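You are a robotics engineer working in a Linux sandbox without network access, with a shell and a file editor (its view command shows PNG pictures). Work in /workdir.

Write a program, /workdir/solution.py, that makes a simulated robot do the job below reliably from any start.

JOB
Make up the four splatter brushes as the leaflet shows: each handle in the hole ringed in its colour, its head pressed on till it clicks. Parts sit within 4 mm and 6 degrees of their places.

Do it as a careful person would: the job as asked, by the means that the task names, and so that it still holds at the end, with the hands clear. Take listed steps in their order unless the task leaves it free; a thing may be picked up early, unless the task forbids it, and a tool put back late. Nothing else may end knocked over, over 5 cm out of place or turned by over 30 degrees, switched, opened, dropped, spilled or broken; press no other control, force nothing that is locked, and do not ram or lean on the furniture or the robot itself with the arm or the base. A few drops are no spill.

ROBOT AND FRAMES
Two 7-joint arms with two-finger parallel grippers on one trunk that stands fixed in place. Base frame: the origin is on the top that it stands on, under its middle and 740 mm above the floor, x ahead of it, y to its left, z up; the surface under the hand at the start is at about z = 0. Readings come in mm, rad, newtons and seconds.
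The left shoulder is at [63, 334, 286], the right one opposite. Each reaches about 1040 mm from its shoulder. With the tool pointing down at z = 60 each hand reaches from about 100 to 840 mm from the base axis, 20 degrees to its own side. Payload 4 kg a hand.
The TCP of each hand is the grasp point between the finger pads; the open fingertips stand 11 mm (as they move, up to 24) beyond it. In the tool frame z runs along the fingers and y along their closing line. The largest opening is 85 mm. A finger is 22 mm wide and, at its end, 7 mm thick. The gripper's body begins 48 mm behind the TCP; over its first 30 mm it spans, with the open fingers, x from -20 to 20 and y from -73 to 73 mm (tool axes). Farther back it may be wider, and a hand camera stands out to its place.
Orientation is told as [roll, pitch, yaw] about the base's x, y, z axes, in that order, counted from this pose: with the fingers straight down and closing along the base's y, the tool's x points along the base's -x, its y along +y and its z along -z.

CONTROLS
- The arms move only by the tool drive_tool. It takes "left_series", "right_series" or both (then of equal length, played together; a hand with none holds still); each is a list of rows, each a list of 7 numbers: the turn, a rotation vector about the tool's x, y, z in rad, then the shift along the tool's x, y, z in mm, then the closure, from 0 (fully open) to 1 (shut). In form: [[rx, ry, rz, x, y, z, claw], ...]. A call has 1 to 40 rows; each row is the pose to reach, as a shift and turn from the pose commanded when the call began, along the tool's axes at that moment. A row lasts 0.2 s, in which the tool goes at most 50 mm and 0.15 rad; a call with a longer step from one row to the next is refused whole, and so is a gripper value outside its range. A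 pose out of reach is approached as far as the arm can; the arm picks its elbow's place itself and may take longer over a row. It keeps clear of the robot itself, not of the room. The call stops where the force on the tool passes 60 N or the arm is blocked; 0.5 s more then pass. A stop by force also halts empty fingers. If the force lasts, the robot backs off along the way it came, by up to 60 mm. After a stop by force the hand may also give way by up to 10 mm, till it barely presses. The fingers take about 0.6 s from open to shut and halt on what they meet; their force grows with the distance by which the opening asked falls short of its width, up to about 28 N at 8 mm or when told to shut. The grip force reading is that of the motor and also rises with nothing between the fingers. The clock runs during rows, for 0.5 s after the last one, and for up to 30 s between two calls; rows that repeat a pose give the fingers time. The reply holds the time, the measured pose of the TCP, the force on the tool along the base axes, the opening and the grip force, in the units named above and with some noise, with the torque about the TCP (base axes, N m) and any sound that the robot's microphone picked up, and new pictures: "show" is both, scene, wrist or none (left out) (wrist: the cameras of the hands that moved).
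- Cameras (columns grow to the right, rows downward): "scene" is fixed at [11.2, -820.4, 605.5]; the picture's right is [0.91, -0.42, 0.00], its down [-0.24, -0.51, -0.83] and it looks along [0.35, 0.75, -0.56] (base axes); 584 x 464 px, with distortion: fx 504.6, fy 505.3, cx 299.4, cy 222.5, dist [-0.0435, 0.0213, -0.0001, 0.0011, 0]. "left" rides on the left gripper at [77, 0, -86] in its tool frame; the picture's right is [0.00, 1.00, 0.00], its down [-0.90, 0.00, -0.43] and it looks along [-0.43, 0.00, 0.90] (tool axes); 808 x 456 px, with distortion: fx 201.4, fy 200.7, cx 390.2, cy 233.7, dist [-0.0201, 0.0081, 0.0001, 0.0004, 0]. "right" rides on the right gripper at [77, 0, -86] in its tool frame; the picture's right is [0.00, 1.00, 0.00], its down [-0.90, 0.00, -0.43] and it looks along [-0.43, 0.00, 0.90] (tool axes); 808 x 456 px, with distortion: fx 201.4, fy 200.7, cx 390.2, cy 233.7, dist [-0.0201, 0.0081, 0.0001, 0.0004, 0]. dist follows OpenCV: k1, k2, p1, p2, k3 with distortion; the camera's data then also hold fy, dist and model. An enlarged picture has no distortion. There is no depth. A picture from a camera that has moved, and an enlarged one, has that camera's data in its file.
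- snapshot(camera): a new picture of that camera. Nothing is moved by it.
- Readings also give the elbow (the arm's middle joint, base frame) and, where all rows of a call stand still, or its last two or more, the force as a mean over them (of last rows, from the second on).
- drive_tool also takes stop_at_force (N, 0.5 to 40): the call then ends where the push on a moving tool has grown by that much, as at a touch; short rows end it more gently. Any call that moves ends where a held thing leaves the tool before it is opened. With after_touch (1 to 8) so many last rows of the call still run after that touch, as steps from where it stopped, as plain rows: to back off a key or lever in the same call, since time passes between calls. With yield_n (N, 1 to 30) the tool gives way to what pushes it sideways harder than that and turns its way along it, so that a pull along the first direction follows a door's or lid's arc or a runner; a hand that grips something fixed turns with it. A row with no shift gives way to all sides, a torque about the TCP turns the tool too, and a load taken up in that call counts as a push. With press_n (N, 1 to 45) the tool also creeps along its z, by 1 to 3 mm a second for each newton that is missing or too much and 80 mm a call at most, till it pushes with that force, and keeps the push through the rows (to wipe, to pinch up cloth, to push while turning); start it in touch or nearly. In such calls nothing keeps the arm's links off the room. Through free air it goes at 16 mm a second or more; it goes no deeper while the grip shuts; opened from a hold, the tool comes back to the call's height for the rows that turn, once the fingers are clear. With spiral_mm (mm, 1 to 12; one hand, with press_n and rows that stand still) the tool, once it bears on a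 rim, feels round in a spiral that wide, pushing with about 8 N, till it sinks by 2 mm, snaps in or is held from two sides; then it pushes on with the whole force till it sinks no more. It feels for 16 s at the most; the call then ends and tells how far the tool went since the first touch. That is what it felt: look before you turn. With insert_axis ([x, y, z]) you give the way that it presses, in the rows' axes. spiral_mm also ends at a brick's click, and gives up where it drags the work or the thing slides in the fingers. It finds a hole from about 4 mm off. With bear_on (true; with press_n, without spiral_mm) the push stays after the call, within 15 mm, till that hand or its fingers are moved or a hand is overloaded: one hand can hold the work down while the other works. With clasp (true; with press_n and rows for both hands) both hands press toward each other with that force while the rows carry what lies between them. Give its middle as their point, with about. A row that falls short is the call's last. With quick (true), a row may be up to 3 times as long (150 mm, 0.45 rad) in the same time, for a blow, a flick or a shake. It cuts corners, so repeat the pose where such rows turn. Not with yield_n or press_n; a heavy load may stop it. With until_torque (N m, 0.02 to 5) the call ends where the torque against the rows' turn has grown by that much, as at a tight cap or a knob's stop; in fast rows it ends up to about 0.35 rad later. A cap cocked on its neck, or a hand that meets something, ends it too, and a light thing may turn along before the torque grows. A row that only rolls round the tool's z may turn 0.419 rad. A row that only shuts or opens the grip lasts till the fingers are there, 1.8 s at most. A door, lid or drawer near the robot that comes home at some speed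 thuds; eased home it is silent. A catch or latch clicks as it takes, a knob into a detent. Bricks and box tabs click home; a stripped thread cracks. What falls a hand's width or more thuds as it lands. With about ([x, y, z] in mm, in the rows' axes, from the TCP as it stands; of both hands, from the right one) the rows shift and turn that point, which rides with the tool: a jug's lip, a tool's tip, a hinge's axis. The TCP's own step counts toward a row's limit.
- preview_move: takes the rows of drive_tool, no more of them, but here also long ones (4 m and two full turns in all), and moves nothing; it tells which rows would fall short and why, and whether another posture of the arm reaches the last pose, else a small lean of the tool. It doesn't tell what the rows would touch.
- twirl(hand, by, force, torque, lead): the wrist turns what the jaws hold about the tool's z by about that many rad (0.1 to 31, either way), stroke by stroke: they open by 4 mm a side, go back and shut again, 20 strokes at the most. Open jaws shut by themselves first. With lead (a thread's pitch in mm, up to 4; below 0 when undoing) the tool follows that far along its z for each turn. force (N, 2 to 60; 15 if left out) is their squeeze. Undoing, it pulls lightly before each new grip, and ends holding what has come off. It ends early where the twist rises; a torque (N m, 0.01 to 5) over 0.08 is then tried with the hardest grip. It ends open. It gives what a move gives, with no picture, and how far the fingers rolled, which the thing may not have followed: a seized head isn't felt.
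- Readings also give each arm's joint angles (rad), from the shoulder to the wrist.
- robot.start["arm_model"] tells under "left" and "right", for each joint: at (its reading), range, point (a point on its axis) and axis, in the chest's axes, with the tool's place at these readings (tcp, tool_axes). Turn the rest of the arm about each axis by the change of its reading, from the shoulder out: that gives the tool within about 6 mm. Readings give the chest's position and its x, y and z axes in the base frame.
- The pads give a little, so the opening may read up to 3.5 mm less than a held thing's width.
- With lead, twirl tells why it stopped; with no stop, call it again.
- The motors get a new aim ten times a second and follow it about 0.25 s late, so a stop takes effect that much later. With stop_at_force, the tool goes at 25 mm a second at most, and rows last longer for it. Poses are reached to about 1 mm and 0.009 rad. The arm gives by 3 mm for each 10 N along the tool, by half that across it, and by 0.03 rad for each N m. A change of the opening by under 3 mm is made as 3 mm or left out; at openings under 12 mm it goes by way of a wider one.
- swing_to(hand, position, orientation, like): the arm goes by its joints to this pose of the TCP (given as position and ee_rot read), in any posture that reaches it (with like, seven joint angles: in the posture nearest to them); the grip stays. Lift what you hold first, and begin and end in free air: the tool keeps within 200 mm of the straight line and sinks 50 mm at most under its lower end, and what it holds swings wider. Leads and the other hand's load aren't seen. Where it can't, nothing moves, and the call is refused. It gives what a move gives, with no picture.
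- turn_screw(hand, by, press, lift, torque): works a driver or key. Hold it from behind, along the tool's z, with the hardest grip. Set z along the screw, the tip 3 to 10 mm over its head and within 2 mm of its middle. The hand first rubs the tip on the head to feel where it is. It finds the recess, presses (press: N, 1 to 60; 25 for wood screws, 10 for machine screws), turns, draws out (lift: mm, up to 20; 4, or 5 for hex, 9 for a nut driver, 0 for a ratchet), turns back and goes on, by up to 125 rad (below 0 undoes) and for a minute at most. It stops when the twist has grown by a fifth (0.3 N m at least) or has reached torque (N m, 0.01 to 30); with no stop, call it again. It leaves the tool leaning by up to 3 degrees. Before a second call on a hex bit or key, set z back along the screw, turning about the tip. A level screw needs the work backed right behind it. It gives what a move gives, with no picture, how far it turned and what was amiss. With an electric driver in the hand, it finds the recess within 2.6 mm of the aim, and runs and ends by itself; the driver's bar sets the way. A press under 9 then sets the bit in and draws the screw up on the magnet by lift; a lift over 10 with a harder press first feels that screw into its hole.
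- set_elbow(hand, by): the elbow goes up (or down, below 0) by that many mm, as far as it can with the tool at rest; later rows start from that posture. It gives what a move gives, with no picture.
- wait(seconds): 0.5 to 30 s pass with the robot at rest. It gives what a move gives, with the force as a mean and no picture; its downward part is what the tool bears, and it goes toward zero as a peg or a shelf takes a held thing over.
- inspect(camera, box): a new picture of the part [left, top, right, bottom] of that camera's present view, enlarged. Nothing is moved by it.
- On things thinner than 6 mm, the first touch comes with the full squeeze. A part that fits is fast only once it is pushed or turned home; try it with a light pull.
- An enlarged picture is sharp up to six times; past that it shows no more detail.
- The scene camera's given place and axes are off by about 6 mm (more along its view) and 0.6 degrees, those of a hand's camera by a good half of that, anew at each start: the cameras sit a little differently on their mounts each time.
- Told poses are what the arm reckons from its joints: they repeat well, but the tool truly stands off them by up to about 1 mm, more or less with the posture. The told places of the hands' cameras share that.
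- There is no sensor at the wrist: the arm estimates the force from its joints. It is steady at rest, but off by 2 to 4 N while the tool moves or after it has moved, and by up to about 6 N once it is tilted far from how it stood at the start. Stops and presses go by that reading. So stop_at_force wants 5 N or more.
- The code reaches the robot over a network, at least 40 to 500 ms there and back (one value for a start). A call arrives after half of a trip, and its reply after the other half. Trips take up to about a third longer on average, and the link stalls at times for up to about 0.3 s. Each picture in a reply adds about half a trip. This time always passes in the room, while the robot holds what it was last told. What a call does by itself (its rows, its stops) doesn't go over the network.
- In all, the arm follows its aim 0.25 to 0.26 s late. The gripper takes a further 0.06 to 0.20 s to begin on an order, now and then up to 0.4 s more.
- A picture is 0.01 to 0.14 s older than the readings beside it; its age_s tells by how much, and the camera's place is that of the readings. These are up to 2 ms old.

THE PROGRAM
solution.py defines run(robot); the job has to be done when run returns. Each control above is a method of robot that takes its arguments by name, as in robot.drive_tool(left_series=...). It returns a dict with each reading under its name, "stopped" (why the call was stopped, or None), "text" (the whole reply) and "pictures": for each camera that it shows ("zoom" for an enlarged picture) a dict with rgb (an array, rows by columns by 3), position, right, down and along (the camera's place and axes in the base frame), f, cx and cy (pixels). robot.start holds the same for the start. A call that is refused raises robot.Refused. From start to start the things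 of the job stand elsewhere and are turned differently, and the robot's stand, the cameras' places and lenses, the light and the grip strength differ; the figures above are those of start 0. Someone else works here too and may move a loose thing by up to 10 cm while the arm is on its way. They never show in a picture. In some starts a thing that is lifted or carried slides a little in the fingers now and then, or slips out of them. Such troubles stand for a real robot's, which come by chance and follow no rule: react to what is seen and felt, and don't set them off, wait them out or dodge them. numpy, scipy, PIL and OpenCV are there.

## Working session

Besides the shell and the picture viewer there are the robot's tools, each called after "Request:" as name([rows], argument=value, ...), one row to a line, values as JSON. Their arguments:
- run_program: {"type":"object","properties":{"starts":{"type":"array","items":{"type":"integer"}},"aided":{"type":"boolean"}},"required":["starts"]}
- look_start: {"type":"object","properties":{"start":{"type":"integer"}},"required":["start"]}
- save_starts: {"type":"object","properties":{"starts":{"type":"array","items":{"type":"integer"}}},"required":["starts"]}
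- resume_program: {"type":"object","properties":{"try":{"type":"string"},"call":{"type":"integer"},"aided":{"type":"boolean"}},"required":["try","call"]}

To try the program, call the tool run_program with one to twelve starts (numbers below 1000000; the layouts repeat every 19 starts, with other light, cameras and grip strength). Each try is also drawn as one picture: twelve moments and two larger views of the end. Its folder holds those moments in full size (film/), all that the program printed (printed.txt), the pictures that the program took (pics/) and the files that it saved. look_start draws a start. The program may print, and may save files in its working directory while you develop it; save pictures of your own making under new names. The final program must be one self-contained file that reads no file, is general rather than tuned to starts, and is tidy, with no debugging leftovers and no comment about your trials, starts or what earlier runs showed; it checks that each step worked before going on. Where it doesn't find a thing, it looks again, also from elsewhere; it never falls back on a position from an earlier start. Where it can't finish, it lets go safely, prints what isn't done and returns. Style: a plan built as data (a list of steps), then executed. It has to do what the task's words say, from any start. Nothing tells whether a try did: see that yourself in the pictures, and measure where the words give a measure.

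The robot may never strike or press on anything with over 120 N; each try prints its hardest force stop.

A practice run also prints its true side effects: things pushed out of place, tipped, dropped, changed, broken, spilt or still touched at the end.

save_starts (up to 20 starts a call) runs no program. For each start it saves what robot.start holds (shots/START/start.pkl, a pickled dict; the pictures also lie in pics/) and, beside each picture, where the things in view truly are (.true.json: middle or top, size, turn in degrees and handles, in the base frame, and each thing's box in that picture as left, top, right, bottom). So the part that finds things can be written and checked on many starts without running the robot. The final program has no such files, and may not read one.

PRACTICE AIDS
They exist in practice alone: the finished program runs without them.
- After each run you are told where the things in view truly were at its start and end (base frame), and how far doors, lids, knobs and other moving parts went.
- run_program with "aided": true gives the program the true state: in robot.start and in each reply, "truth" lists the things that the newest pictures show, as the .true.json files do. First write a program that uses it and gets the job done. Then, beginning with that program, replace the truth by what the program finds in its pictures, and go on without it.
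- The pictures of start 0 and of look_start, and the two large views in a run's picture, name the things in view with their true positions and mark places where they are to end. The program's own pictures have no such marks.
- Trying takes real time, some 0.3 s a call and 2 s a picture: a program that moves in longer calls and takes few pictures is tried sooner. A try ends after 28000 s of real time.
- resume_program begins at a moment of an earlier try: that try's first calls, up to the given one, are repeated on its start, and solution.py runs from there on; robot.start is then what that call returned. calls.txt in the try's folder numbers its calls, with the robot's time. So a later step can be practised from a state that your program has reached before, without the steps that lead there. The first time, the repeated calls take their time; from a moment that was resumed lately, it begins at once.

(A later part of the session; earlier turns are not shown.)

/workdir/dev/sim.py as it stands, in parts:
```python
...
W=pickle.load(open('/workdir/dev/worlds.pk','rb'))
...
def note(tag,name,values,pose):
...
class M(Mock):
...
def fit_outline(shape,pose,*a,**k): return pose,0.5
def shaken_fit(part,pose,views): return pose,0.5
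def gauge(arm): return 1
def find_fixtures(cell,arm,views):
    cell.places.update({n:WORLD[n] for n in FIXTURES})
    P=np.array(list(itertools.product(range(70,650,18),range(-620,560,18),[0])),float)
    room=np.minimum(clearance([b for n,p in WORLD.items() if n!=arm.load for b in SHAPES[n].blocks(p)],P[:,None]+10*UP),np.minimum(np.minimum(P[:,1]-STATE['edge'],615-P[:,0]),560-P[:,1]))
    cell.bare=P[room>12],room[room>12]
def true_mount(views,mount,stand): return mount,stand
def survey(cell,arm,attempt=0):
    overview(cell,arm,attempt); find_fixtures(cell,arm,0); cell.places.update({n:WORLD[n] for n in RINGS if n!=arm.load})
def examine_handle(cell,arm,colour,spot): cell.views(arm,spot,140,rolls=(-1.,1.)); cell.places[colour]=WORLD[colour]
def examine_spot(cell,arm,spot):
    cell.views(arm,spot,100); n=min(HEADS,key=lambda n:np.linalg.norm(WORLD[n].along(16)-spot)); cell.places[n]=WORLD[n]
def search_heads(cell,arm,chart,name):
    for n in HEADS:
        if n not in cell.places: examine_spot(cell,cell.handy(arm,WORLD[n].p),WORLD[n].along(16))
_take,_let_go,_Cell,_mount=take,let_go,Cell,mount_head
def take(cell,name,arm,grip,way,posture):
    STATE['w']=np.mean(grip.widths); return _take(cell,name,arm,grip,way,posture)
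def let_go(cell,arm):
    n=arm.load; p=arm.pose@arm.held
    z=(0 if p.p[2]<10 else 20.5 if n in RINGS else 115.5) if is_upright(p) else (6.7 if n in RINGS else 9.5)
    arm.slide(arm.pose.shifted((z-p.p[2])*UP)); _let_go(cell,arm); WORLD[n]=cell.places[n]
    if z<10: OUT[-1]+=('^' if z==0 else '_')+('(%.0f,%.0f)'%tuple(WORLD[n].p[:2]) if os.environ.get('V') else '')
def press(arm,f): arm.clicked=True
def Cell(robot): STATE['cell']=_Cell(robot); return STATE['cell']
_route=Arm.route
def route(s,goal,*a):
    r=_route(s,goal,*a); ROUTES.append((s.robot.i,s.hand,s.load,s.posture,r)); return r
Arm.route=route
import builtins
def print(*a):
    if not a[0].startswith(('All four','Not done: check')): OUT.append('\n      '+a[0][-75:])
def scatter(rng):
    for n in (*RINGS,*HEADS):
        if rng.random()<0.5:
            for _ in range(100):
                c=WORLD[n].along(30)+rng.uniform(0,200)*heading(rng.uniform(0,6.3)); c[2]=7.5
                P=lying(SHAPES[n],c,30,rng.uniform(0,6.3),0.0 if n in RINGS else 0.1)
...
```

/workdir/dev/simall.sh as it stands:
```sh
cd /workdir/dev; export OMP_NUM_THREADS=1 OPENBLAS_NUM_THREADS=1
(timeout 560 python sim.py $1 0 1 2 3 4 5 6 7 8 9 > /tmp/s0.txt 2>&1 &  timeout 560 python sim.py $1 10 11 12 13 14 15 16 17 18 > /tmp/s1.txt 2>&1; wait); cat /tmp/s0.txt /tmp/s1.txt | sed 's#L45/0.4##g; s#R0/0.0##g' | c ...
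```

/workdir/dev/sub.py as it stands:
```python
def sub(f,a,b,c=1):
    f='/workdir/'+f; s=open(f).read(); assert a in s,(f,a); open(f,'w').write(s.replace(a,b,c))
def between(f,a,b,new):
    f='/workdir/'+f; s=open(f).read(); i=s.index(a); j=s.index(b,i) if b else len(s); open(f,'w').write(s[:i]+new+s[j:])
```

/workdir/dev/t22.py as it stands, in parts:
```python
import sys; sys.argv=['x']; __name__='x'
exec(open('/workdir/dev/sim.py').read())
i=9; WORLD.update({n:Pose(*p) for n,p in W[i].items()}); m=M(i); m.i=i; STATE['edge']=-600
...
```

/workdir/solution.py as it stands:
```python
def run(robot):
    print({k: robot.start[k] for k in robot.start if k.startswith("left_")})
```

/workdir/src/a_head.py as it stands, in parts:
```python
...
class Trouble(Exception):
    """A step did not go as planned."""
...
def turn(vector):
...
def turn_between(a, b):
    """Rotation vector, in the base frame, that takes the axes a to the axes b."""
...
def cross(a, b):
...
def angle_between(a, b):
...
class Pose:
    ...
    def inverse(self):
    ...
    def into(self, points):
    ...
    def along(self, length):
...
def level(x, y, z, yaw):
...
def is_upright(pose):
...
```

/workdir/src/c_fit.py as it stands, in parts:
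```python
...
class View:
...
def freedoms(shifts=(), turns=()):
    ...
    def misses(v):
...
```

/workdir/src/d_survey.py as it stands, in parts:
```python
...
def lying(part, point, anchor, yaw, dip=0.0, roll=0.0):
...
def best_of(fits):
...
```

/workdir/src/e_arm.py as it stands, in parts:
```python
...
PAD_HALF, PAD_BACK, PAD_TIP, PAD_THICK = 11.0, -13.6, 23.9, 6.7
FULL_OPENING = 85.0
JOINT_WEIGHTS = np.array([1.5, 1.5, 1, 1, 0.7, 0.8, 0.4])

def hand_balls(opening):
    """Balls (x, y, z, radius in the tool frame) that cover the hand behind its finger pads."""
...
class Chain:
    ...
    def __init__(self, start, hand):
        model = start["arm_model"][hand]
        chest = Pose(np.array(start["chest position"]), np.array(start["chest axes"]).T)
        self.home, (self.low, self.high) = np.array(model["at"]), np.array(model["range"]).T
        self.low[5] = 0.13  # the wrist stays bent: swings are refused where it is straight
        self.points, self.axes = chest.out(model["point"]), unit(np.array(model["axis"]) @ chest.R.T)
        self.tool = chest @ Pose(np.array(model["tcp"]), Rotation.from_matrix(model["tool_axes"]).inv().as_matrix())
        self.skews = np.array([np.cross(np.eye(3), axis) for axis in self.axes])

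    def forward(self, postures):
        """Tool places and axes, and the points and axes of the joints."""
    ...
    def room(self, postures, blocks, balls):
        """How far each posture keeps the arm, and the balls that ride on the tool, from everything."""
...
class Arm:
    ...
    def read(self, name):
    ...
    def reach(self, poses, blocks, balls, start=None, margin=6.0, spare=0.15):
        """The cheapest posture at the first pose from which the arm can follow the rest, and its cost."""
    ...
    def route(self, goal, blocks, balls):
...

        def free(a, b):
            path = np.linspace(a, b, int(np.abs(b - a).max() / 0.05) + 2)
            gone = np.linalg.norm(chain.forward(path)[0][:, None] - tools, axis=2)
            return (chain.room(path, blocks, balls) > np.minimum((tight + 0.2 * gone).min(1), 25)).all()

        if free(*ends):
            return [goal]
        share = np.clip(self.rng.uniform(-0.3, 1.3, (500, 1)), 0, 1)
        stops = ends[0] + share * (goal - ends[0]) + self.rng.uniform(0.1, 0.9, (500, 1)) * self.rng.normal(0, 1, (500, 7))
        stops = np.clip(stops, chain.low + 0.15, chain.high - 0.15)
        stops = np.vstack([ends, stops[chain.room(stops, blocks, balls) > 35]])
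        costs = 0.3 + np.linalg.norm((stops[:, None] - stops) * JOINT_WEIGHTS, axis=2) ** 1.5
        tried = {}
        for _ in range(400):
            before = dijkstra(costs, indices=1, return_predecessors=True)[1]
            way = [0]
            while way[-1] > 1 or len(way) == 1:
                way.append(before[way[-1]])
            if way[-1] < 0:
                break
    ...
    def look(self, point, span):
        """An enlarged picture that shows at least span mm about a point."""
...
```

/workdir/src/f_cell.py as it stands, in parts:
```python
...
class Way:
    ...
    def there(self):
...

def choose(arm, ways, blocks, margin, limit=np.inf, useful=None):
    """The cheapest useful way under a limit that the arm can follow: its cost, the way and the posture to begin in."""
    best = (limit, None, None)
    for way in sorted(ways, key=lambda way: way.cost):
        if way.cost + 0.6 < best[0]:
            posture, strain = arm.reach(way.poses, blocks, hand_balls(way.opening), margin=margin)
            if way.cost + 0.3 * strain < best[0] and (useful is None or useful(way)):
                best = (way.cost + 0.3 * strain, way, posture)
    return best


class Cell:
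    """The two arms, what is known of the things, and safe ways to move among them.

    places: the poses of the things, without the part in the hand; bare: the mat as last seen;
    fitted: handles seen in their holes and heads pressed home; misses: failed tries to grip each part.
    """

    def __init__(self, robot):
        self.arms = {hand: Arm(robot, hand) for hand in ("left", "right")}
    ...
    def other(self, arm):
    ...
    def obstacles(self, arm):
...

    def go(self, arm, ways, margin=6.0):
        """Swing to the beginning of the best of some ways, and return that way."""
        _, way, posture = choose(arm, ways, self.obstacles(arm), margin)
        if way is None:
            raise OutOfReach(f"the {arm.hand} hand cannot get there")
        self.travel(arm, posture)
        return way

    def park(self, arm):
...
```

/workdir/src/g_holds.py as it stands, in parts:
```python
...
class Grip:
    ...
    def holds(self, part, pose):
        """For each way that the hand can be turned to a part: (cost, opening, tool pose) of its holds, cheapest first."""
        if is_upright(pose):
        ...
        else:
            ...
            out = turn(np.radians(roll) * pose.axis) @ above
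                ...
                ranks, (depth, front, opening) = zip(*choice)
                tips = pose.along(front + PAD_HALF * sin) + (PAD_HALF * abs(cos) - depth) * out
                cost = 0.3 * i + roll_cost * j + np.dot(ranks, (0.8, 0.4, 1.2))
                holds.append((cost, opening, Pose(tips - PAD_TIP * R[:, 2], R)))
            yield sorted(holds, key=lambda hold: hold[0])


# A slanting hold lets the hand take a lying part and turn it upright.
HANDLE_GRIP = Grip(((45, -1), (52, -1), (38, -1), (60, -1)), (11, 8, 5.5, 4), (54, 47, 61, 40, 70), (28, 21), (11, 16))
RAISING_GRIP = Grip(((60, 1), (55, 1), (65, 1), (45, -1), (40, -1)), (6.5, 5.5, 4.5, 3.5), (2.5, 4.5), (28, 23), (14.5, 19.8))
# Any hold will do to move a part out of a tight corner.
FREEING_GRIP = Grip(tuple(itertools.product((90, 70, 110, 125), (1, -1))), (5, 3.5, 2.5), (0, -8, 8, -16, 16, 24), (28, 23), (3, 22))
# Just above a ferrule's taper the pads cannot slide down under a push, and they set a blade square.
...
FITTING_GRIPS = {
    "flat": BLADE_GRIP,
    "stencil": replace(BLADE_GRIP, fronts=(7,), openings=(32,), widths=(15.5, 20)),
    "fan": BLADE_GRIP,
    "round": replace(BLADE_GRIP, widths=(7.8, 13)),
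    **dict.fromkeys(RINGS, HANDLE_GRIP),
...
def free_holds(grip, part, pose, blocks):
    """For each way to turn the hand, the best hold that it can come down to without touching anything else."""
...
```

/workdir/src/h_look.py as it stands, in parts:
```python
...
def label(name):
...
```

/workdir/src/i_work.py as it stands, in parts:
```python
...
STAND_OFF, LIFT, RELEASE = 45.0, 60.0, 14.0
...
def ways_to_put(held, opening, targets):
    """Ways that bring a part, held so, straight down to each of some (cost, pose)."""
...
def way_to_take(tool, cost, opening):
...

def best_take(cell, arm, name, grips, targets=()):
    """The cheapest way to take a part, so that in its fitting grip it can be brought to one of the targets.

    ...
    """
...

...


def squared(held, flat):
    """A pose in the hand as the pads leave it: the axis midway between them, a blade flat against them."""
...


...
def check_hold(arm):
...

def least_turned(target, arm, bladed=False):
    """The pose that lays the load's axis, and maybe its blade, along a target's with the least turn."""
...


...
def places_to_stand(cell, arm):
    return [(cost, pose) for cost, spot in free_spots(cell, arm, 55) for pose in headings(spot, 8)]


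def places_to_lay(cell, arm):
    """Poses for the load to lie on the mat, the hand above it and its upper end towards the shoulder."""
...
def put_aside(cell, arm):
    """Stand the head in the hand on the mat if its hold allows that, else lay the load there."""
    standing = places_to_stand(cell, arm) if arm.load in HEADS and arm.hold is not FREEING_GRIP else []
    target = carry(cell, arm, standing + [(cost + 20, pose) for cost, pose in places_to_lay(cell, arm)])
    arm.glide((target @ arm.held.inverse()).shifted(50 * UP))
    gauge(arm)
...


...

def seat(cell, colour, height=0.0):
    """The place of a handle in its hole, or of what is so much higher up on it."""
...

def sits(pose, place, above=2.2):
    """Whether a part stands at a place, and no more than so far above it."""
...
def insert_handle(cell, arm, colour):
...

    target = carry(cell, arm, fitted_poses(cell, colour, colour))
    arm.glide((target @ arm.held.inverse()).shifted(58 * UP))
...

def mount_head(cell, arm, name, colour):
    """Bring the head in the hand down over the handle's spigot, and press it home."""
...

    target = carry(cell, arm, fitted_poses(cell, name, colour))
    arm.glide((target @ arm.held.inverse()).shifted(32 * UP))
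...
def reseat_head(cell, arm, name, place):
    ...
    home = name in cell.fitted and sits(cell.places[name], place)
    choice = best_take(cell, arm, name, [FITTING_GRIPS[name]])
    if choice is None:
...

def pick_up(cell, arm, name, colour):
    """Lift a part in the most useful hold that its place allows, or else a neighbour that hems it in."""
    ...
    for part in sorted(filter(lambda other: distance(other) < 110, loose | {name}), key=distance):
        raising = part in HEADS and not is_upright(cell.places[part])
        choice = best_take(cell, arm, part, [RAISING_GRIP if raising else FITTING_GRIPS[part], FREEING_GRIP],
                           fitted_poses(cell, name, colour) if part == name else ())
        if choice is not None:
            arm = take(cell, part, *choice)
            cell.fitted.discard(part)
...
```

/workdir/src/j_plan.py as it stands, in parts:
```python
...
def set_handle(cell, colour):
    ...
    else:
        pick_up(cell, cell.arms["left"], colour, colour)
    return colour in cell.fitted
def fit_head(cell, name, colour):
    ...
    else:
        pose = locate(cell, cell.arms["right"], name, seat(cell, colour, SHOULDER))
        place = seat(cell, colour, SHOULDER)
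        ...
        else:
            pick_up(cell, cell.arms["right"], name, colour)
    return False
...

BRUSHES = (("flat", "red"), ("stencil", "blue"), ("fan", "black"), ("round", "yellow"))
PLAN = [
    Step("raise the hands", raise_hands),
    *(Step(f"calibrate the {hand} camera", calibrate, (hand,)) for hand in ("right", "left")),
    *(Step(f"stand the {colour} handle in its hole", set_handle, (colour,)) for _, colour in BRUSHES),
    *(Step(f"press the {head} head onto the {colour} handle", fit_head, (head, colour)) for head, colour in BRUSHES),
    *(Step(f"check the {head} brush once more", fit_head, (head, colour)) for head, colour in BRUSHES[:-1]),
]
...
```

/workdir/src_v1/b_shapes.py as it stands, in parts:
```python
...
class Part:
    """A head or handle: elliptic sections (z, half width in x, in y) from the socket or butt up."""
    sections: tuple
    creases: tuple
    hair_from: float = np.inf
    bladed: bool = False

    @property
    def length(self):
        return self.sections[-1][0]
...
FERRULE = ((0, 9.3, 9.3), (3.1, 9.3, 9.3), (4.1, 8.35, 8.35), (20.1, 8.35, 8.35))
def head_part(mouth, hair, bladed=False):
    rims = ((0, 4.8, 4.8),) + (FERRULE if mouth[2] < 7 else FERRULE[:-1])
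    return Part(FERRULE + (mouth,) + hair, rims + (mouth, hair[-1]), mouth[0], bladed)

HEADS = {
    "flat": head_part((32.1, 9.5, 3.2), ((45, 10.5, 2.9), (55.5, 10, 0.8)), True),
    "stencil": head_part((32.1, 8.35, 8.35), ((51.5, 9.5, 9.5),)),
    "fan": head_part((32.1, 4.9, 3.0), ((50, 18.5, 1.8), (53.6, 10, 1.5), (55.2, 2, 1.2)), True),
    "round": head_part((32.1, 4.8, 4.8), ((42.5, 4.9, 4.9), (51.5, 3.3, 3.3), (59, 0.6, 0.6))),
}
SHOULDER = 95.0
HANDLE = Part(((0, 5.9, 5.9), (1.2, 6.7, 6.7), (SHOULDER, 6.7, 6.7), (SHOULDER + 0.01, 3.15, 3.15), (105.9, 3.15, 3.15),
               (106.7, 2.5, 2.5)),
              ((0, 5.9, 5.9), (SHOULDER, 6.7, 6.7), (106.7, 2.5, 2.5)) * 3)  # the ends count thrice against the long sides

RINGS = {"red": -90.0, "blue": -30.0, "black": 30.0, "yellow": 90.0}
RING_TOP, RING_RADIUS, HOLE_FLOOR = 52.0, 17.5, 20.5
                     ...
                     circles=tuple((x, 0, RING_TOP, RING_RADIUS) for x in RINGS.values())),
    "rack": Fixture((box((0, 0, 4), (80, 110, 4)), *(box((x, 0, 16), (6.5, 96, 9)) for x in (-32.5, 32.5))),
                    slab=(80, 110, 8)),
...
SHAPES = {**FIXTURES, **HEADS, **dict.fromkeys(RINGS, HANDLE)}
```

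View /workdir/view/a.png

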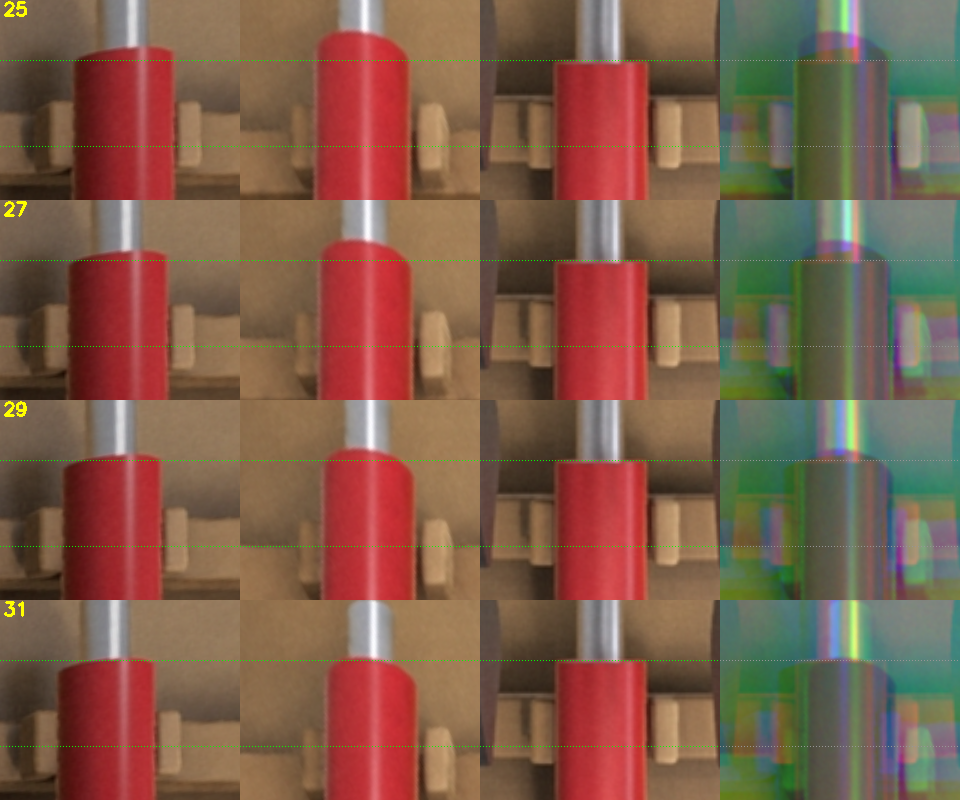

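```bash
cd /workdir; python - <<'E'
exec(open('/workdir/dev/sub.py').read())
sub('src/b_shapes.py','box((x, 0, 16), (6.5, 96, 9))','box((x, 0, 17), (9, 96, 9))')
sub('src/b_shapes.py','SHOULDER = 95.0','BRUSHES = {"flat": "red", "stencil": "blue", "fan": "black", "round": "yellow"}\nSHOULDER = 95.0')
sub('src/e_arm.py','''        self.home, (self.low, self.high) = np.array(model["at"]), np.array(model["range"]).T
        self.low[5] = 0.13  # the wrist stays bent: swings are refused where it is straight
''','''        self.home, (self.low, self.high) = np.array(model["at"]), np.clip(np.array(model["range"]).T, *USUAL_RANGE)
''')
sub('src/e_arm.py','JOINT_WEIGHTS =','''# The arms keep to one family of postures: the elbow out in front and the wrist bent.
USUAL_RANGE = (np.array([-2.5, -0.3, -2.3, -np.pi, -np.pi, 0.13, -np.pi]), np.array([2.5, np.pi, 2.3] + 4 * [np.pi]))
JOINT_WEIGHTS =''')
sub('src/e_arm.py','''        stops = np.vstack([ends, stops[chain.room(stops, blocks, balls) > 35]])
''','''        p, R, _, _ = chain.forward(stops)
        over_table = (p[:, 0] > 130) & (p[:, 2] < 500) & (R[:, 2, 2] < 0.1)
        stops = np.vstack([ends, stops[over_table & (chain.room(stops, blocks, balls) > 35)][:400]])
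''')
sub('src/e_arm.py','(500, 1)','(1500, 1)',2); sub('src/e_arm.py','(500, 7)','(1500, 7)')
between('src/f_cell.py','def choose','class Cell','''def choose(arm, ways, blocks, margin, limit=np.inf, later=lambda way: 0.0):
    """The cheapest way under a limit that the arm can follow: its cost, the way and the posture to begin it in.

    later tells what a way will cost in the moves that come after it.
    """
    best = (limit, None, None)
    for way in sorted(ways, key=lambda way: way.cost):
        if way.cost + 0.6 < best[0]:
            posture, strain = arm.reach(way.poses, blocks, hand_balls(way.opening), margin=margin)
            cost = way.cost + 0.3 * strain
            if cost < best[0]:
                best = min(best, (cost + later(way), way, posture), key=lambda choice: choice[0])
    return best


''')
sub('src/f_cell.py','def go(self, arm, ways, margin=6.0):','def go(self, arm, ways, margin=6.0, **options):')
sub('src/f_cell.py','choose(arm, ways, self.obstacles(arm), margin)','choose(arm, ways, self.obstacles(arm), margin, **options)')
sub('src/g_holds.py','''                tips = pose.along(front + PAD_HALF * sin) + (PAD_HALF * abs(cos) - depth) * out
                cost = 0.3 * i + roll_cost * j + np.dot(ranks, (0.8, 0.4, 1.2))
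                holds.append((cost, opening, Pose(tips - PAD_TIP * R[:, 2], R)))
''','''                tips = pose.along(front + PAD_HALF * sin) + (PAD_HALF * abs(cos) - depth) * out
                corner = front + PAD_HALF * sin * (1 + np.sign(round(cos, 3)))
                bite = depth - max(-corner, corner - part.sections[3][0], 0) * abs(cos) / max(sin, 1e-9)
                cost = 0.3 * i + roll_cost * j + np.dot(ranks, (0.8, 0.4, 1.2))
                if bite > 2.2 or is_upright(pose) and slant == 0:
                    holds.append((cost, opening, Pose(tips - PAD_TIP * R[:, 2], R)))
''')
sub('src/g_holds.py','(0, -8, 8, -16, 16, 24)','(0, 6, -6, 14, -12, 30)')
between('src/i_work.py','def best_take','def squared','''def seat(cell, name):
    """Where a part belongs: a handle in its hole, a head on its handle's shoulder."""
    return cell.places["stand"] @ level(RINGS[BRUSHES.get(name, name)], 0, HOLE_FLOOR + SHOULDER * (name in HEADS), 0)


def headings(place, count):
    return [place @ level(0, 0, 0, yaw) for yaw in np.arange(count) * 2 * np.pi / count]


def fitted_poses(cell, name):
    """(cost, pose) for each way that a part may be turned on its seat."""
    return [(0, pose) for pose in headings(seat(cell, name), 2 if SHAPES[name].bladed else 8 if name in HEADS else 16)]


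def next_grip(name, pose):
    return RAISING_GRIP if name in HEADS and not is_upright(pose) else FITTING_GRIPS[name]


def best_take(cell, arm, name, pose, grips, limit=np.inf, onward=True):
    """The cheapest way to take a part, in its fitting grip only so that it can be brought onward to its seat.

    Earlier grips and this arm are preferred; the choice grows freer with each failed try.
    """
    def later(way):
        puts = ways_to_put(way.there.inverse() @ pose, grip.widths[1] + RELEASE, fitted_poses(cell, name))
        fine = grip is not FITTING_GRIPS[name] or not onward or any(choose(taker, [put], blocks, 2.0)[1] for put in puts)
        return 0.0 if fine else np.inf

    things, best = cell.things([name]), (limit, None)
    for rank, grip in enumerate(grips):
        if 5 * rank + 1 > best[0]:
            break
        holds = list(free_holds(grip, SHAPES[name], pose, things))
        for taker, extra in ((arm, 5 * rank), (cell.other(arm), 5 * rank + 2.5)):
            blocks = things + cell.other(taker).parked
            ways = [way_to_take(tool, cost + extra + arm.rng.uniform(0, 3 * cell.misses[name]), opening)
                    for cost, opening, tool in holds]
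            cost, way, posture = choose(taker, ways, blocks, 2.0, best[0], later)
            if way is not None:
                best = (cost, (taker, grip, way, posture))
    return best[1]


''')
between('src/i_work.py','def gauge','def least_turned','''def gauge(arm):
    """Measure anew how the load sits in the fingers; returns the view, or None if the load is not made out in it."""
    def fit_after(swivel=0.0, slide=0.0):
        spin = turn([0, swivel, 0])
        slip = Pose(pivot - spin @ pivot + slide * before.axis, spin)
        return fit_outline(part, tool @ slip @ before, [view], basis, tool.out(pivot), (4, 2))

    check_hold(arm)
    part, tool, before = SHAPES[arm.load], arm.pose, arm.held
    view = arm.look(tool.out(before.along(0.2 * part.length)), 1.7 * part.length)
    pivot = before.along(before.into([0, 0, PAD_TIP - 10])[2])
    (x, y, z), along = tool.R.T, tool.R @ before.axis
    basis = freedoms([2.0 * along, 0.3 * y, 0.8 * cross(along, y)], [0.01 * x, 0.05 * y, 0.01 * z])
    pose, fit = fit_after()
    pose, fit = best_of([(pose, fit + 0.03), *map(fit_after, (0.15, -0.15, 0.35, -0.35)),
                         *(fit_after(slide=slide) for slide in (-10, -5, 5))])
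    if fit < LEAST_FIT:
        pose, fit = best_of(fit_after(swivel, slide) for swivel in np.arange(-1.5, 1.6, 0.15) for slide in (0, -12))
    held = tool.inverse() @ pose
    note("gauge", arm.load, (fit, *(held.p - arm.held.p), np.degrees(turn_between(arm.held.R, held.R))[1]), pose)  #dbg
    if fit < LEAST_FIT:
        return None
    arm.held = held
    if angle_between(held.axis, before.axis) > 0.25:
        raise Trouble(f"the {label(arm.load)} has turned in the fingers")
    return view


def carry(cell, arm, targets, **options):
    """Carry the load to above the best of some (cost, pose), and return that pose."""
    check_hold(arm)
    way = cell.go(arm, ways_to_put(arm.held, arm.width + RELEASE, targets), margin=2.0, **options)
    check_hold(arm)
    return way.there @ arm.held


''')
sub('src/i_work.py','headings(spot, 8)','headings(level(*spot, 0), 8)')
sub('src/i_work.py','''    standing = places_to_stand(cell, arm) if arm.load in HEADS and arm.hold is not FREEING_GRIP else []
    target = carry(cell, arm, standing + [(cost + 20, pose) for cost, pose in places_to_lay(cell, arm)])
''','''    def later(way):
        pose = way.there @ arm.held
        return 0.0 if best_take(cell, arm, arm.load, pose, [next_grip(arm.load, pose)], 5.0) else 6.0

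    standing = places_to_stand(cell, arm) if arm.load in HEADS and arm.hold is not FREEING_GRIP else []
    target = carry(cell, arm, standing + [(cost + 20, pose) for cost, pose in places_to_lay(cell, arm)], later=later)
''')
between('src/i_work.py','def seat(cell, colour','def sits','')
sub('src/i_work.py','fitted_poses(cell, colour, colour)','fitted_poses(cell, colour)')
sub('src/i_work.py','def mount_head(cell, arm, name, colour):','def mount_head(cell, arm, name, colour):')
sub('src/i_work.py','''    target = carry(cell, arm, fitted_poses(cell, name, colour))''','''    target = carry(cell, arm, fitted_poses(cell, name))''')
sub('src/i_work.py','best_take(cell, arm, name, [FITTING_GRIPS[name]])','best_take(cell, arm, name, cell.places[name], [FITTING_GRIPS[name]], onward=False)')
sub('src/i_work.py','def pick_up(cell, arm, name, colour):','def pick_up(cell, arm, name):')
between('src/i_work.py','        raising = part in HEADS','        if choice is not None:\n            arm = take(cell, part','''        pose = cell.places[part]
        choice = best_take(cell, arm, part, pose, [next_grip(part, pose), FREEING_GRIP])
''')
sub('src/j_plan.py','cell.arms["left"], colour, colour)','cell.arms["left"], colour)')
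sub('src/j_plan.py','pick_up(cell, cell.arms["right"], name, colour)','pick_up(cell, cell.arms["right"], name)')
sub('src/j_plan.py','seat(cell, colour, SHOULDER)','seat(cell, name)',9)
sub('src/j_plan.py','BRUSHES = (("flat", "red"), ("stencil", "blue"), ("fan", "black"), ("round", "yellow"))\n','')
sub('src/j_plan.py','for _, colour in BRUSHES)','for colour in BRUSHES.values())')
sub('src/j_plan.py','in BRUSHES),','in BRUSHES.items()),')
sub('src/j_plan.py','in BRUSHES[:-1])','in list(BRUSHES.items())[:-1])')
sub('dev/sim.py',"lambda","lambda")
E
grep -n "sections\[3\]" src/*.py; bash dev/simall.sh 0; cd dev; python q.py
```

```text
src/g_holds.py:35:                bite = depth - max(-corner, corner - part.sections[3][0], 0) * abs(cos) / max(sin, 1e-9)
 0 red bluL52/0.7 bla yelL45/0.5 flaR60/0.4^ fla steL60/2.5^ ste fanR90/5.0_ fanR60/0.0^ fan rouR60/0.4^ rou | sw190 hi261 16s
 1 redR52/3.2 bluL125/6.8_ bluL60/3.7 blaL60/1.8 yelL125/6.8_ yelL60/3.7 flaR60/0.0^ fla steR125/6.8_ steR65/0.6^ ste fanR125/7.1_ fanR65/0.6^ fan rouR60/0.8^ rou | sw227 hi261 41s
 2 red bluL52/2.0 bla yel flaR60/0.8^ fla steR90/5.0_ steR60/0.0^ ste fanL60/3.3^ fan rouR40/4.1^ rou | sw195 hi302 18s
 3 red blu blaL52/0.7 yel flaR60/4.8^ fla steL60/2.5^ ste fanR60/0.0^ fan rouR60/0.0^ rou | sw189 hi261 17s
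 4 redL52/0.7 blu blaL52/0.7 yel flaR60/0.8^ fla steR60/0.0^ ste fanR60/0.8^ fan rouR65/0.6^ rou | sw184 hi261 16s
 5 red bluL52/0.7 bla yelL52/0.7 flaR45/1.3^ fla steR60/0.0^ ste fanR60/0.8^ fan rouR45/1.7^ rou | sw181 hi261 18s
 6 red bluL52/0.7 bla yelL52/0.7 flaR60/0.4^ fla steL60/2.5^ ste fanR60/0.7^ fan rouR60/0.8^ rou | sw188 hi261 17s
 7 redL52/0.7 bluL45/0.6 blaL52/0.7 yel flaR110/8.1_ flaR65/0.6^ fla steR60/0.0^ ste fanR110/6.2_ fanR65/0.6^ fan rouR60/0.8^ rou | sw194 hi261 20s
 8 red blu blaL60/1.3 yelL45/0.6 flaR60/0.0^ fla steR60/0.0^ ste fanR65/1.4^ fan rouR40/1.2^ rou | sw182 hi261 20s
 9 red blu blaL45/1.7 yelL38/1.8 flaR110/6.7_ flaL60/2.5^ flaL0/2.5 steR125/7.3_ steL60/2.5^ steL0/2.5 fanR40/1.2^ fan rouR55/0.3^ rou | sw229 hi261 35s
10 redL52/0.7 blu bla yel flaR60/0.6^ fla steR70/10.9_ steR60/0.0^ ste fanR125/6.8_ fanL60/2.5^ fan rouR60/0.8^ rou | sw203 hi261 22s
11 red blu bla yelL60/1.3 flaR55/0.4^ fla steL60/2.5^ ste fanR110/6.5_ fanR60/0.0^ fan rouR55/0.3^ rou | sw200 hi261 21s
12 redL45/1.2 bluR52/3.2 bla yelL38/3.1 flaR90/5.0_ flaR60/0.0^ fla steR90/5.0_ steR60/0.0^ ste fanR110/6.2_ fanR60/0.0^ fan rouR125/6.8_ rouR65/3.3^ rou | sw214 hi261 28s
13 (short) red blu blaL52/0.7 yel flaR60/0.3^ fla steR90/8.3_ steR65/0.6^ ste fanR45/0.9^ fan rouR60/2.7^ rou | sw187 hi261 20s
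14 redL52/0.7 blu bla yel flaR90/5.0_ flaR60/0.0^ fla steR60/0.0^ ste fanR60/0.0^ fan rouL55/3.6^ rou | sw199 hi264 22s
15 redL45/0.5 blu blaL52/0.7 yel flaR90/5.0_ flaR60/0.0^ fla steR60/0.0^ ste fanL60/4.6^ fan rouR55/3.2^ rou | sw196 hi261 22s
16 red bluL52/0.7 bla yel flaR60/0.3^ fla steL60/3.4^ ste fanR65/5.2^ fan rouR60/2.8^ rou | sw184 hi261 18s
17 (short) redL52/0.7 blu blaL52/0.7 yelL52/0.7 flaR60/0.0^ fla steR60/0.0^ ste fanR60/0.0^ fan rouR65/0.6^ rou | sw190 hi271 19s
18 redL52/0.7 blu blaL52/0.7 yel flaR60/0.8^ fla steR45/4.0^ ste fanR90/5.2_ fanR60/0.0^ fan rouR110/6.2_ rouR60/0.0^ rou | sw191 hi261 18s
left [-2.5  -0.3  -2.3   0.03 -3.05  0.13 -3.05] [2.5  2.2  2.3  2.53 3.05 2.04 3.05]
[[ 136.91 -363.8    64.65   -1.92    0.13   -1.8     0.46   -1.95    0.51   -2.79]
 [ 157.9  -230.     88.07   -1.92    0.16   -1.68    0.71   -1.23    0.58   -2.67]
 [ 201.23 -193.11  106.2    -1.05    0.22   -1.57    1.13   -0.7     0.72   -2.54]
 [ 350.    110.01  182.19    0.61    0.54   -0.04    1.76    0.2     1.1     0.  ]
 [ 499.2   524.54  420.      1.42    0.81    1.05    2.22    0.84    1.72    2.56]
 [ 574.17  640.    450.21    1.54    0.96    1.67    2.28    1.26    1.8     2.63]
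 [ 671.5   640.    453.32    1.6     1.09    1.79    2.38    2.19    1.9     2.85]]
right [-2.5  -0.3  -2.3   0.03 -3.05  0.13 -3.05] [2.5  2.2  2.3  2.53 3.05 2.04 3.05]
[[ 130.69 -640.     57.47   -1.92   -0.13   -2.09    0.71   -1.7     0.44   -2.9 ]
 [ 181.22 -640.     79.84   -1.87    0.15   -1.67    0.72   -0.99    0.62   -2.61]
 [ 222.91 -511.87   93.5    -1.06    0.26   -1.43    1.3    -0.51    0.7    -2.41]
 [ 383.55 -229.05  141.81   -0.01    0.57   -0.56    1.77    0.31    1.02    0.  ]
 [ 516.24   93.01  400.      1.11    0.87    0.78    2.25    0.78    1.61    2.47]
 [ 548.63  230.    444.06    1.55    1.02    1.5     2.28    1.18    1.78    2.65]
 [ 625.73  344.66  455.58    1.82    1.31    1.74    2.34    1.81    1.89    2.81]]
2471 533
```

```bash
cd /workdir; python - <<'E'
exec(open('/workdir/dev/sub.py').read())
sub('src/b_shapes.py','''    """A head or handle: elliptic sections (z, half width in x, in y) from the socket or butt up."""
    sections: tuple
    creases: tuple
''','''    """A head or handle: elliptic sections (z, half width in x, in y) from the socket or butt up.

    creases: the sections that show as edges; barrel: the z up to which it is round and thick.
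    """
    sections: tuple
    creases: tuple
    barrel: float
''')
sub('src/b_shapes.py','''    rims = ((0, 4.8, 4.8),) + (FERRULE if mouth[2] < 7 else FERRULE[:-1])
    return Part(FERRULE + (mouth,) + hair, rims + (mouth, hair[-1]), mouth[0], bladed)''','''    tapered = mouth[2] < 7
    rims = ((0, 4.8, 4.8),) + (FERRULE if tapered else FERRULE[:-1])
    return Part(FERRULE + (mouth,) + hair, rims + (mouth, hair[-1]), FERRULE[-1][0] if tapered else mouth[0], mouth[0], bladed)''')
sub('src/b_shapes.py','''(106.7, 2.5, 2.5)) * 3)  # the ends count thrice against the long sides''','''(106.7, 2.5, 2.5)) * 3,  # the ends count thrice against the long sides
              SHOULDER)''')
sub('src/g_holds.py','part.sections[3][0]','part.barrel')
sub('src/g_holds.py','if bite > 2.2 or is_upright(pose) and slant == 0:','if bite > 2.2 or slant == 0:')
E
bash dev/simall.sh 100 | grep -v "^ *Not done" | cut -c1-260
```

```text
 0 red bluL52/0.7 blaL52/1.9 yelL110/6.2_ yelL90/5.6_ yelL90/5.6_ yelL90/5.6_ yelL90/5.6_ yelL90/5.6_ yelL90/5.6_ yelL90/5.6_ yelL90/5.6_ yelL90/5.6_ yelL90/5.6_ yelL90/5.6_ 
 1 redR52/3.2 bluL90/5.0_ bluL90/5.6_ bluL90/5.6_ bluL90/5.6_ bluL90/5.6_ bluL90/5.6_ bluL90/5.6_ bluL90/5.6_ bluL90/5.6_ bluL90/5.6_ bluL90/5.6_ bluL90/5.6_ 
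 2 redL45/2.4 bluL90/5.0_ bluL60/3.3 blaL90/5.0_ blaL60/3.3 yelL90/5.0_ yelL60/3.3 flaR60/0.2^ fla steR60/0.2^ ste fanL60/3.3^ fan rouR40/4.1^ rou | sw211 hi261 30s
 3 redL45/1.6 blu blaL52/0.7 yelL52/1.9 flaR90/5.0_ flaR60/0.0^ fla steR90/5.0_ steR60/0.0^ ste fanR60/0.2^ fan rouR60/0.0^ rou | sw197 hi261 21s
 4 redL52/0.7 blu blaL60/2.5 yel flaR60/0.8^ fla steR90/5.3_ steR60/0.0^ ste fanR60/0.8^ fan rouR65/0.6^ rou | sw191 hi261 19s
 5 red bluL52/0.7 blaL90/5.0_ blaL90/5.6_ blaL90/5.6_ blaL90/5.6_ blaL90/5.6_ blaL90/5.6_ blaL90/5.6_ blaL90/5.6_ blaL90/5.6_ blaL90/5.6_ blaL90/5.6_ blaL90/5.6_ 
 6 red bluL45/1.6 blaL90/5.0_ blaL90/5.5_ blaL90/5.6_ blaL90/5.6_ blaL90/5.5_ blaL90/5.5_ blaL90/5.5_ blaL90/5.6_ blaL90/5.5_ blaL90/5.5_ blaL90/5.5_ blaL90/5.5_ 
 7 redL52/0.7 bluL90/6.6_ bluL60/3.3 blaL52/0.7 yelL45/1.6 flaR90/5.0_ flaR65/0.6^ fla steR60/0.0^ ste fanR110/6.2_ fanR65/0.6^ fan rouR45/0.9^ rou | sw200 hi261 21s
 8 red blu blaL70/9.2_ blaL90/5.6_ blaL90/5.5_ blaL90/5.6_ blaL90/5.6_ blaL90/5.6_ blaL90/5.6_ blaL90/5.6_ blaL90/5.6_ blaL90/5.6_ blaL90/5.6_ blaL90/5.6_ 
 9 red blu blaL45/1.7 yelL45/1.6 flaR110/6.7_ flaL60/2.5^ flaL0/2.5 steR125/7.3_ steL60/2.5^ steL0/2.5 fanR40/1.2^ fan rouR55/0.3^ rou | sw228 hi261 29s
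10 redL52/0.7 blu bla yel flaR65/1.0^ fla steR70/9.8_ steR60/0.0^ ste fanR40/4.4^ fan rouR60/0.8^ rou | sw188 hi261 18s
11 redL60/2.5 blu blaL90/5.0_ blaL90/5.6_ blaL90/5.6_ blaL90/5.6_ blaL90/5.6_ blaL90/5.6_ blaL90/5.6_ blaL90/5.6_ blaL90/5.6_ blaL90/5.6_ blaL90/5.6_ blaL90/5.6_ 
12 redL90/5.0_ redL90/5.6_ redL90/5.6_ redL90/5.6_ redL90/5.6_ redL90/5.6_ redL90/5.6_ redL90/5.6_ redL90/5.6_ redL90/5.6_ redL90/5.6_ redL90/5.6_ 
13 (short) redL45/1.6 bluL52/1.9 blaL52/0.7 yel flaR65/1.0^ fla steR60/5.0^ ste fanR90/5.0_ fanR60/0.0^ fan 
      ess the round head onto the yellow handle: the right hand cannot look there 
      ess the round head onto the yellow handle: the right hand cannot look there 
      ess the round head onto the yellow handle: the right hand cannot look there 
      ess the round head onto the yellow handle: the right hand cannot look there 
      ess the round head onto the yellow handle: the right hand cannot look there 
      ess the round head onto the yellow handle: the right hand cannot look there 
      ess the round head onto the yellow handle: the right hand cannot look there 
14 redL52/0.7 bluL45/1.6 blaL45/1.6 yel flaR90/5.0_ flaR60/0.0^ fla steR110/6.2_ steR60/0.0^ ste fanR60/0.0^ fan rouR65/1.0^ rou | sw195 hi261 26s
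15 redL45/0.5 blu blaL52/0.7 yel flaR65/3.7^ fla steR45/0.9^ ste fanR60/0.2^ fan rouL60/2.7^ rou | sw193 hi261 18s
16 redL90/5.0_ redL90/5.6_ redL90/5.6_ redL90/5.6_ redL90/5.6_ redL90/5.6_ redL90/5.6_ redL90/5.6_ redL90/5.6_ redL90/5.6_ redL90/5.6_ redL90/5.6_ 
17 (short) redL52/0.7 bluL45/1.6 blaL52/0.7 yelL38/2.2 flaL55/2.8^ flaL0/2.5 steR90/5.1_ steR65/0.6^ ste fanR90/5.0_ fanR65/0.6^ fan rouR60/0.2^ rou | sw213 hi270 21s
18 redL52/0.7 blu blaL90/5.3_ blaL90/5.6_ blaL90/5.6_ blaL90/5.6_ blaL90/5.6_ blaL90/5.6_ blaL90/5.6_ blaL90/5.6_ blaL90/5.6_ blaL90/5.6_ blaL90/5.6_ blaL90/5.6_ 
```

```bash
cd /workdir/dev; cat > t24.py <<'E'
import sys; sys.argv=['x']; __name__='x'
exec(open('/workdir/dev/sim.py').read())
i=5; WORLD.update({n:Pose(*p) for n,p in W[i].items()}); m=M(i); m.i=i; STATE['edge']=-600
cell=Cell(m); find_fixtures(cell,cell.working,0); cell.park(cell.arms['right']); cell.park(cell.arms['left']); arm=cell.arms['left']
for c in ((450,430),(380,80)):
  for z in (6.7,9.5):
    for sw in (0,.3,-.3,.9,-.9,1.5):
        c_=np.array([*c,z]); yaw=np.arctan2(*(arm.chain.points[1]-c_)[1::-1])+sw; P=lying(HANDLE,c_,53,yaw)
        holds=list(free_holds(HANDLE_GRIP,HANDLE,P,cell.things()))
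        cost,way,q=choose(arm,[way_to_take(t,c0,o) for c0,o,t in holds],cell.things(),2.0)
        builtins.print(c,z,sw,len(holds),np.round(sorted(h[0] for h in holds)[:4],1),'%.1f'%cost,way and round(way.cost,1),q,bool(best_take(cell,arm,'black',P,[HANDLE_GRIP],9)))
E
python t24.py
```

```text
(450, 430) 6.7 0 4 [2.4 2.7 3.  3.3] inf None None False
(450, 430) 6.7 0.3 4 [2.4 2.7 3.  3.3] inf None None True
(450, 430) 6.7 -0.3 4 [2.4 2.7 3.  3.3] inf None None False
(450, 430) 6.7 0.9 4 [2.4 2.7 3.  3.3] 5.1 3.3 [-0.31  0.61 -0.78  2.24  1.3   0.99 -2.57] True
(450, 430) 6.7 -0.9 4 [2.4 2.7 3.  3.3] 4.7 2.7 [-1.72  1.25 -1.48  2.24  1.19  0.66  0.29] True
(450, 430) 6.7 1.5 4 [2.4 2.7 3.  3.3] 3.9 2.4 [ 0.42  0.79  0.07  1.78  0.68  1.13 -2.57] True
(450, 430) 9.5 0 12 [1.6 1.9 2.2 2.5] inf None None True
(450, 430) 9.5 0.3 12 [1.6 1.9 2.2 2.5] inf None None True
(450, 430) 9.5 -0.3 12 [1.6 1.9 2.2 2.5] inf None None False
(450, 430) 9.5 0.9 12 [1.6 1.9 2.2 2.5] 4.3 2.5 [-0.37  0.64 -0.87  2.23  1.32  1.05 -2.59] True
(450, 430) 9.5 -0.9 12 [1.6 1.9 2.2 2.5] 3.8 2.7 [-1.2   0.71 -0.29  2.12 -0.91  0.78  2.36] True
(450, 430) 9.5 1.5 12 [1.6 1.9 2.2 2.5] 3.1 1.6 [ 0.51  0.79  0.2   1.78  0.61  1.09 -2.5 ] True
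(380, 80) 6.7 0 0 [] inf None None False
(380, 80) 6.7 0.3 0 [] inf None None False
(380, 80) 6.7 -0.3 0 [] inf None None False
(380, 80) 6.7 0.9 0 [] inf None None False
(380, 80) 6.7 -0.9 4 [2.4 2.7 3.  3.3] 4.9 2.4 [-0.89  1.41 -1.5   2.25  1.22  0.66  0.38] True
(380, 80) 6.7 1.5 0 [] inf None None False
(380, 80) 9.5 0 0 [] inf None None False
(380, 80) 9.5 0.3 0 [] inf None None False
(380, 80) 9.5 -0.3 4 [4.3 4.6 4.8 4.9] inf None None False
(380, 80) 9.5 0.9 0 [] inf None None False
(380, 80) 9.5 -0.9 12 [1.6 1.9 2.2 2.5] 4.0 2.7 [-0.25  0.7  -0.24  2.12 -0.94  0.8   2.38] True
(380, 80) 9.5 1.5 0 [] inf None None False
```

```bash
cd /workdir && ls && ls src dev && wc -l src/* && cat dev/build.sh && cat dev/simall.sh && cat dev/sub.py
```

```text
dev
old
pics
runs
shots
solution.py
src
src_v1
start0
view
dev:
base.py
build.sh
cal.pkl
cal0.pk
cal1.pk
cal1.py
cal1t.py
cal2.py
cal2t.py
calT.pkl
collect.py
common.py
dbg.py
exp.py
fit0.pkl
fit1.pkl
heads0.pk
heads1.pk
kin.py
load.py
m1.py
mock.py
mont.py
ov.py
ov2.py
q.py
res.py
sim.py
simall.sh
sub.py
t1.py
t10.py
t11.py
t12.py
t13.py
t14.py
t15.py
t16.py
t17.py
t18.py
t19.py
t2.py
t20.py
t21.py
t22.py
t23.py
t24.py
t3.py
t4.py
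t5.py
t6.py
t7.py
t8.py
t9.py
takes.py
trace.py
worlds.pk
x1.py
x2.py

src:
a_head.py
b_shapes.py
c_fit.py
d_survey.py
e_arm.py
f_cell.py
g_holds.py
h_look.py
i_work.py
j_plan.py
  141 src/a_head.py
  126 src/b_shapes.py
  183 src/c_fit.py
  164 src/d_survey.py
  265 src/e_arm.py
  129 src/f_cell.py
   73 src/g_holds.py
  201 src/h_look.py
  323 src/i_work.py
  116 src/j_plan.py
 1721 total
#!/bin/bash
# usage: build.sh [extra files appended]
cd /workdir && cat src/*.py "$@" > solution.py && python -c "import ast;ast.parse(open('solution.py').read())" && wc -l solution.py
cd /workdir/dev; export OMP_NUM_THREADS=1 OPENBLAS_NUM_THREADS=1
(timeout 560 python sim.py $1 0 1 2 3 4 5 6 7 8 9 > /tmp/s0.txt 2>&1 &  timeout 560 python sim.py $1 10 11 12 13 14 15 16 17 18 > /tmp/s1.txt 2>&1; wait); cat /tmp/s0.txt /tmp/s1.txt | sed 's#L45/0.4##g; s#R0/0.0##g' | cut -c1-330
def sub(f,a,b,c=1):
    f='/workdir/'+f; s=open(f).read(); assert a in s,(f,a); open(f,'w').write(s.replace(a,b,c))
def between(f,a,b,new):
    f='/workdir/'+f; s=open(f).read(); i=s.index(a); j=s.index(b,i) if b else len(s); open(f,'w').write(s[:i]+new+s[j:])
```

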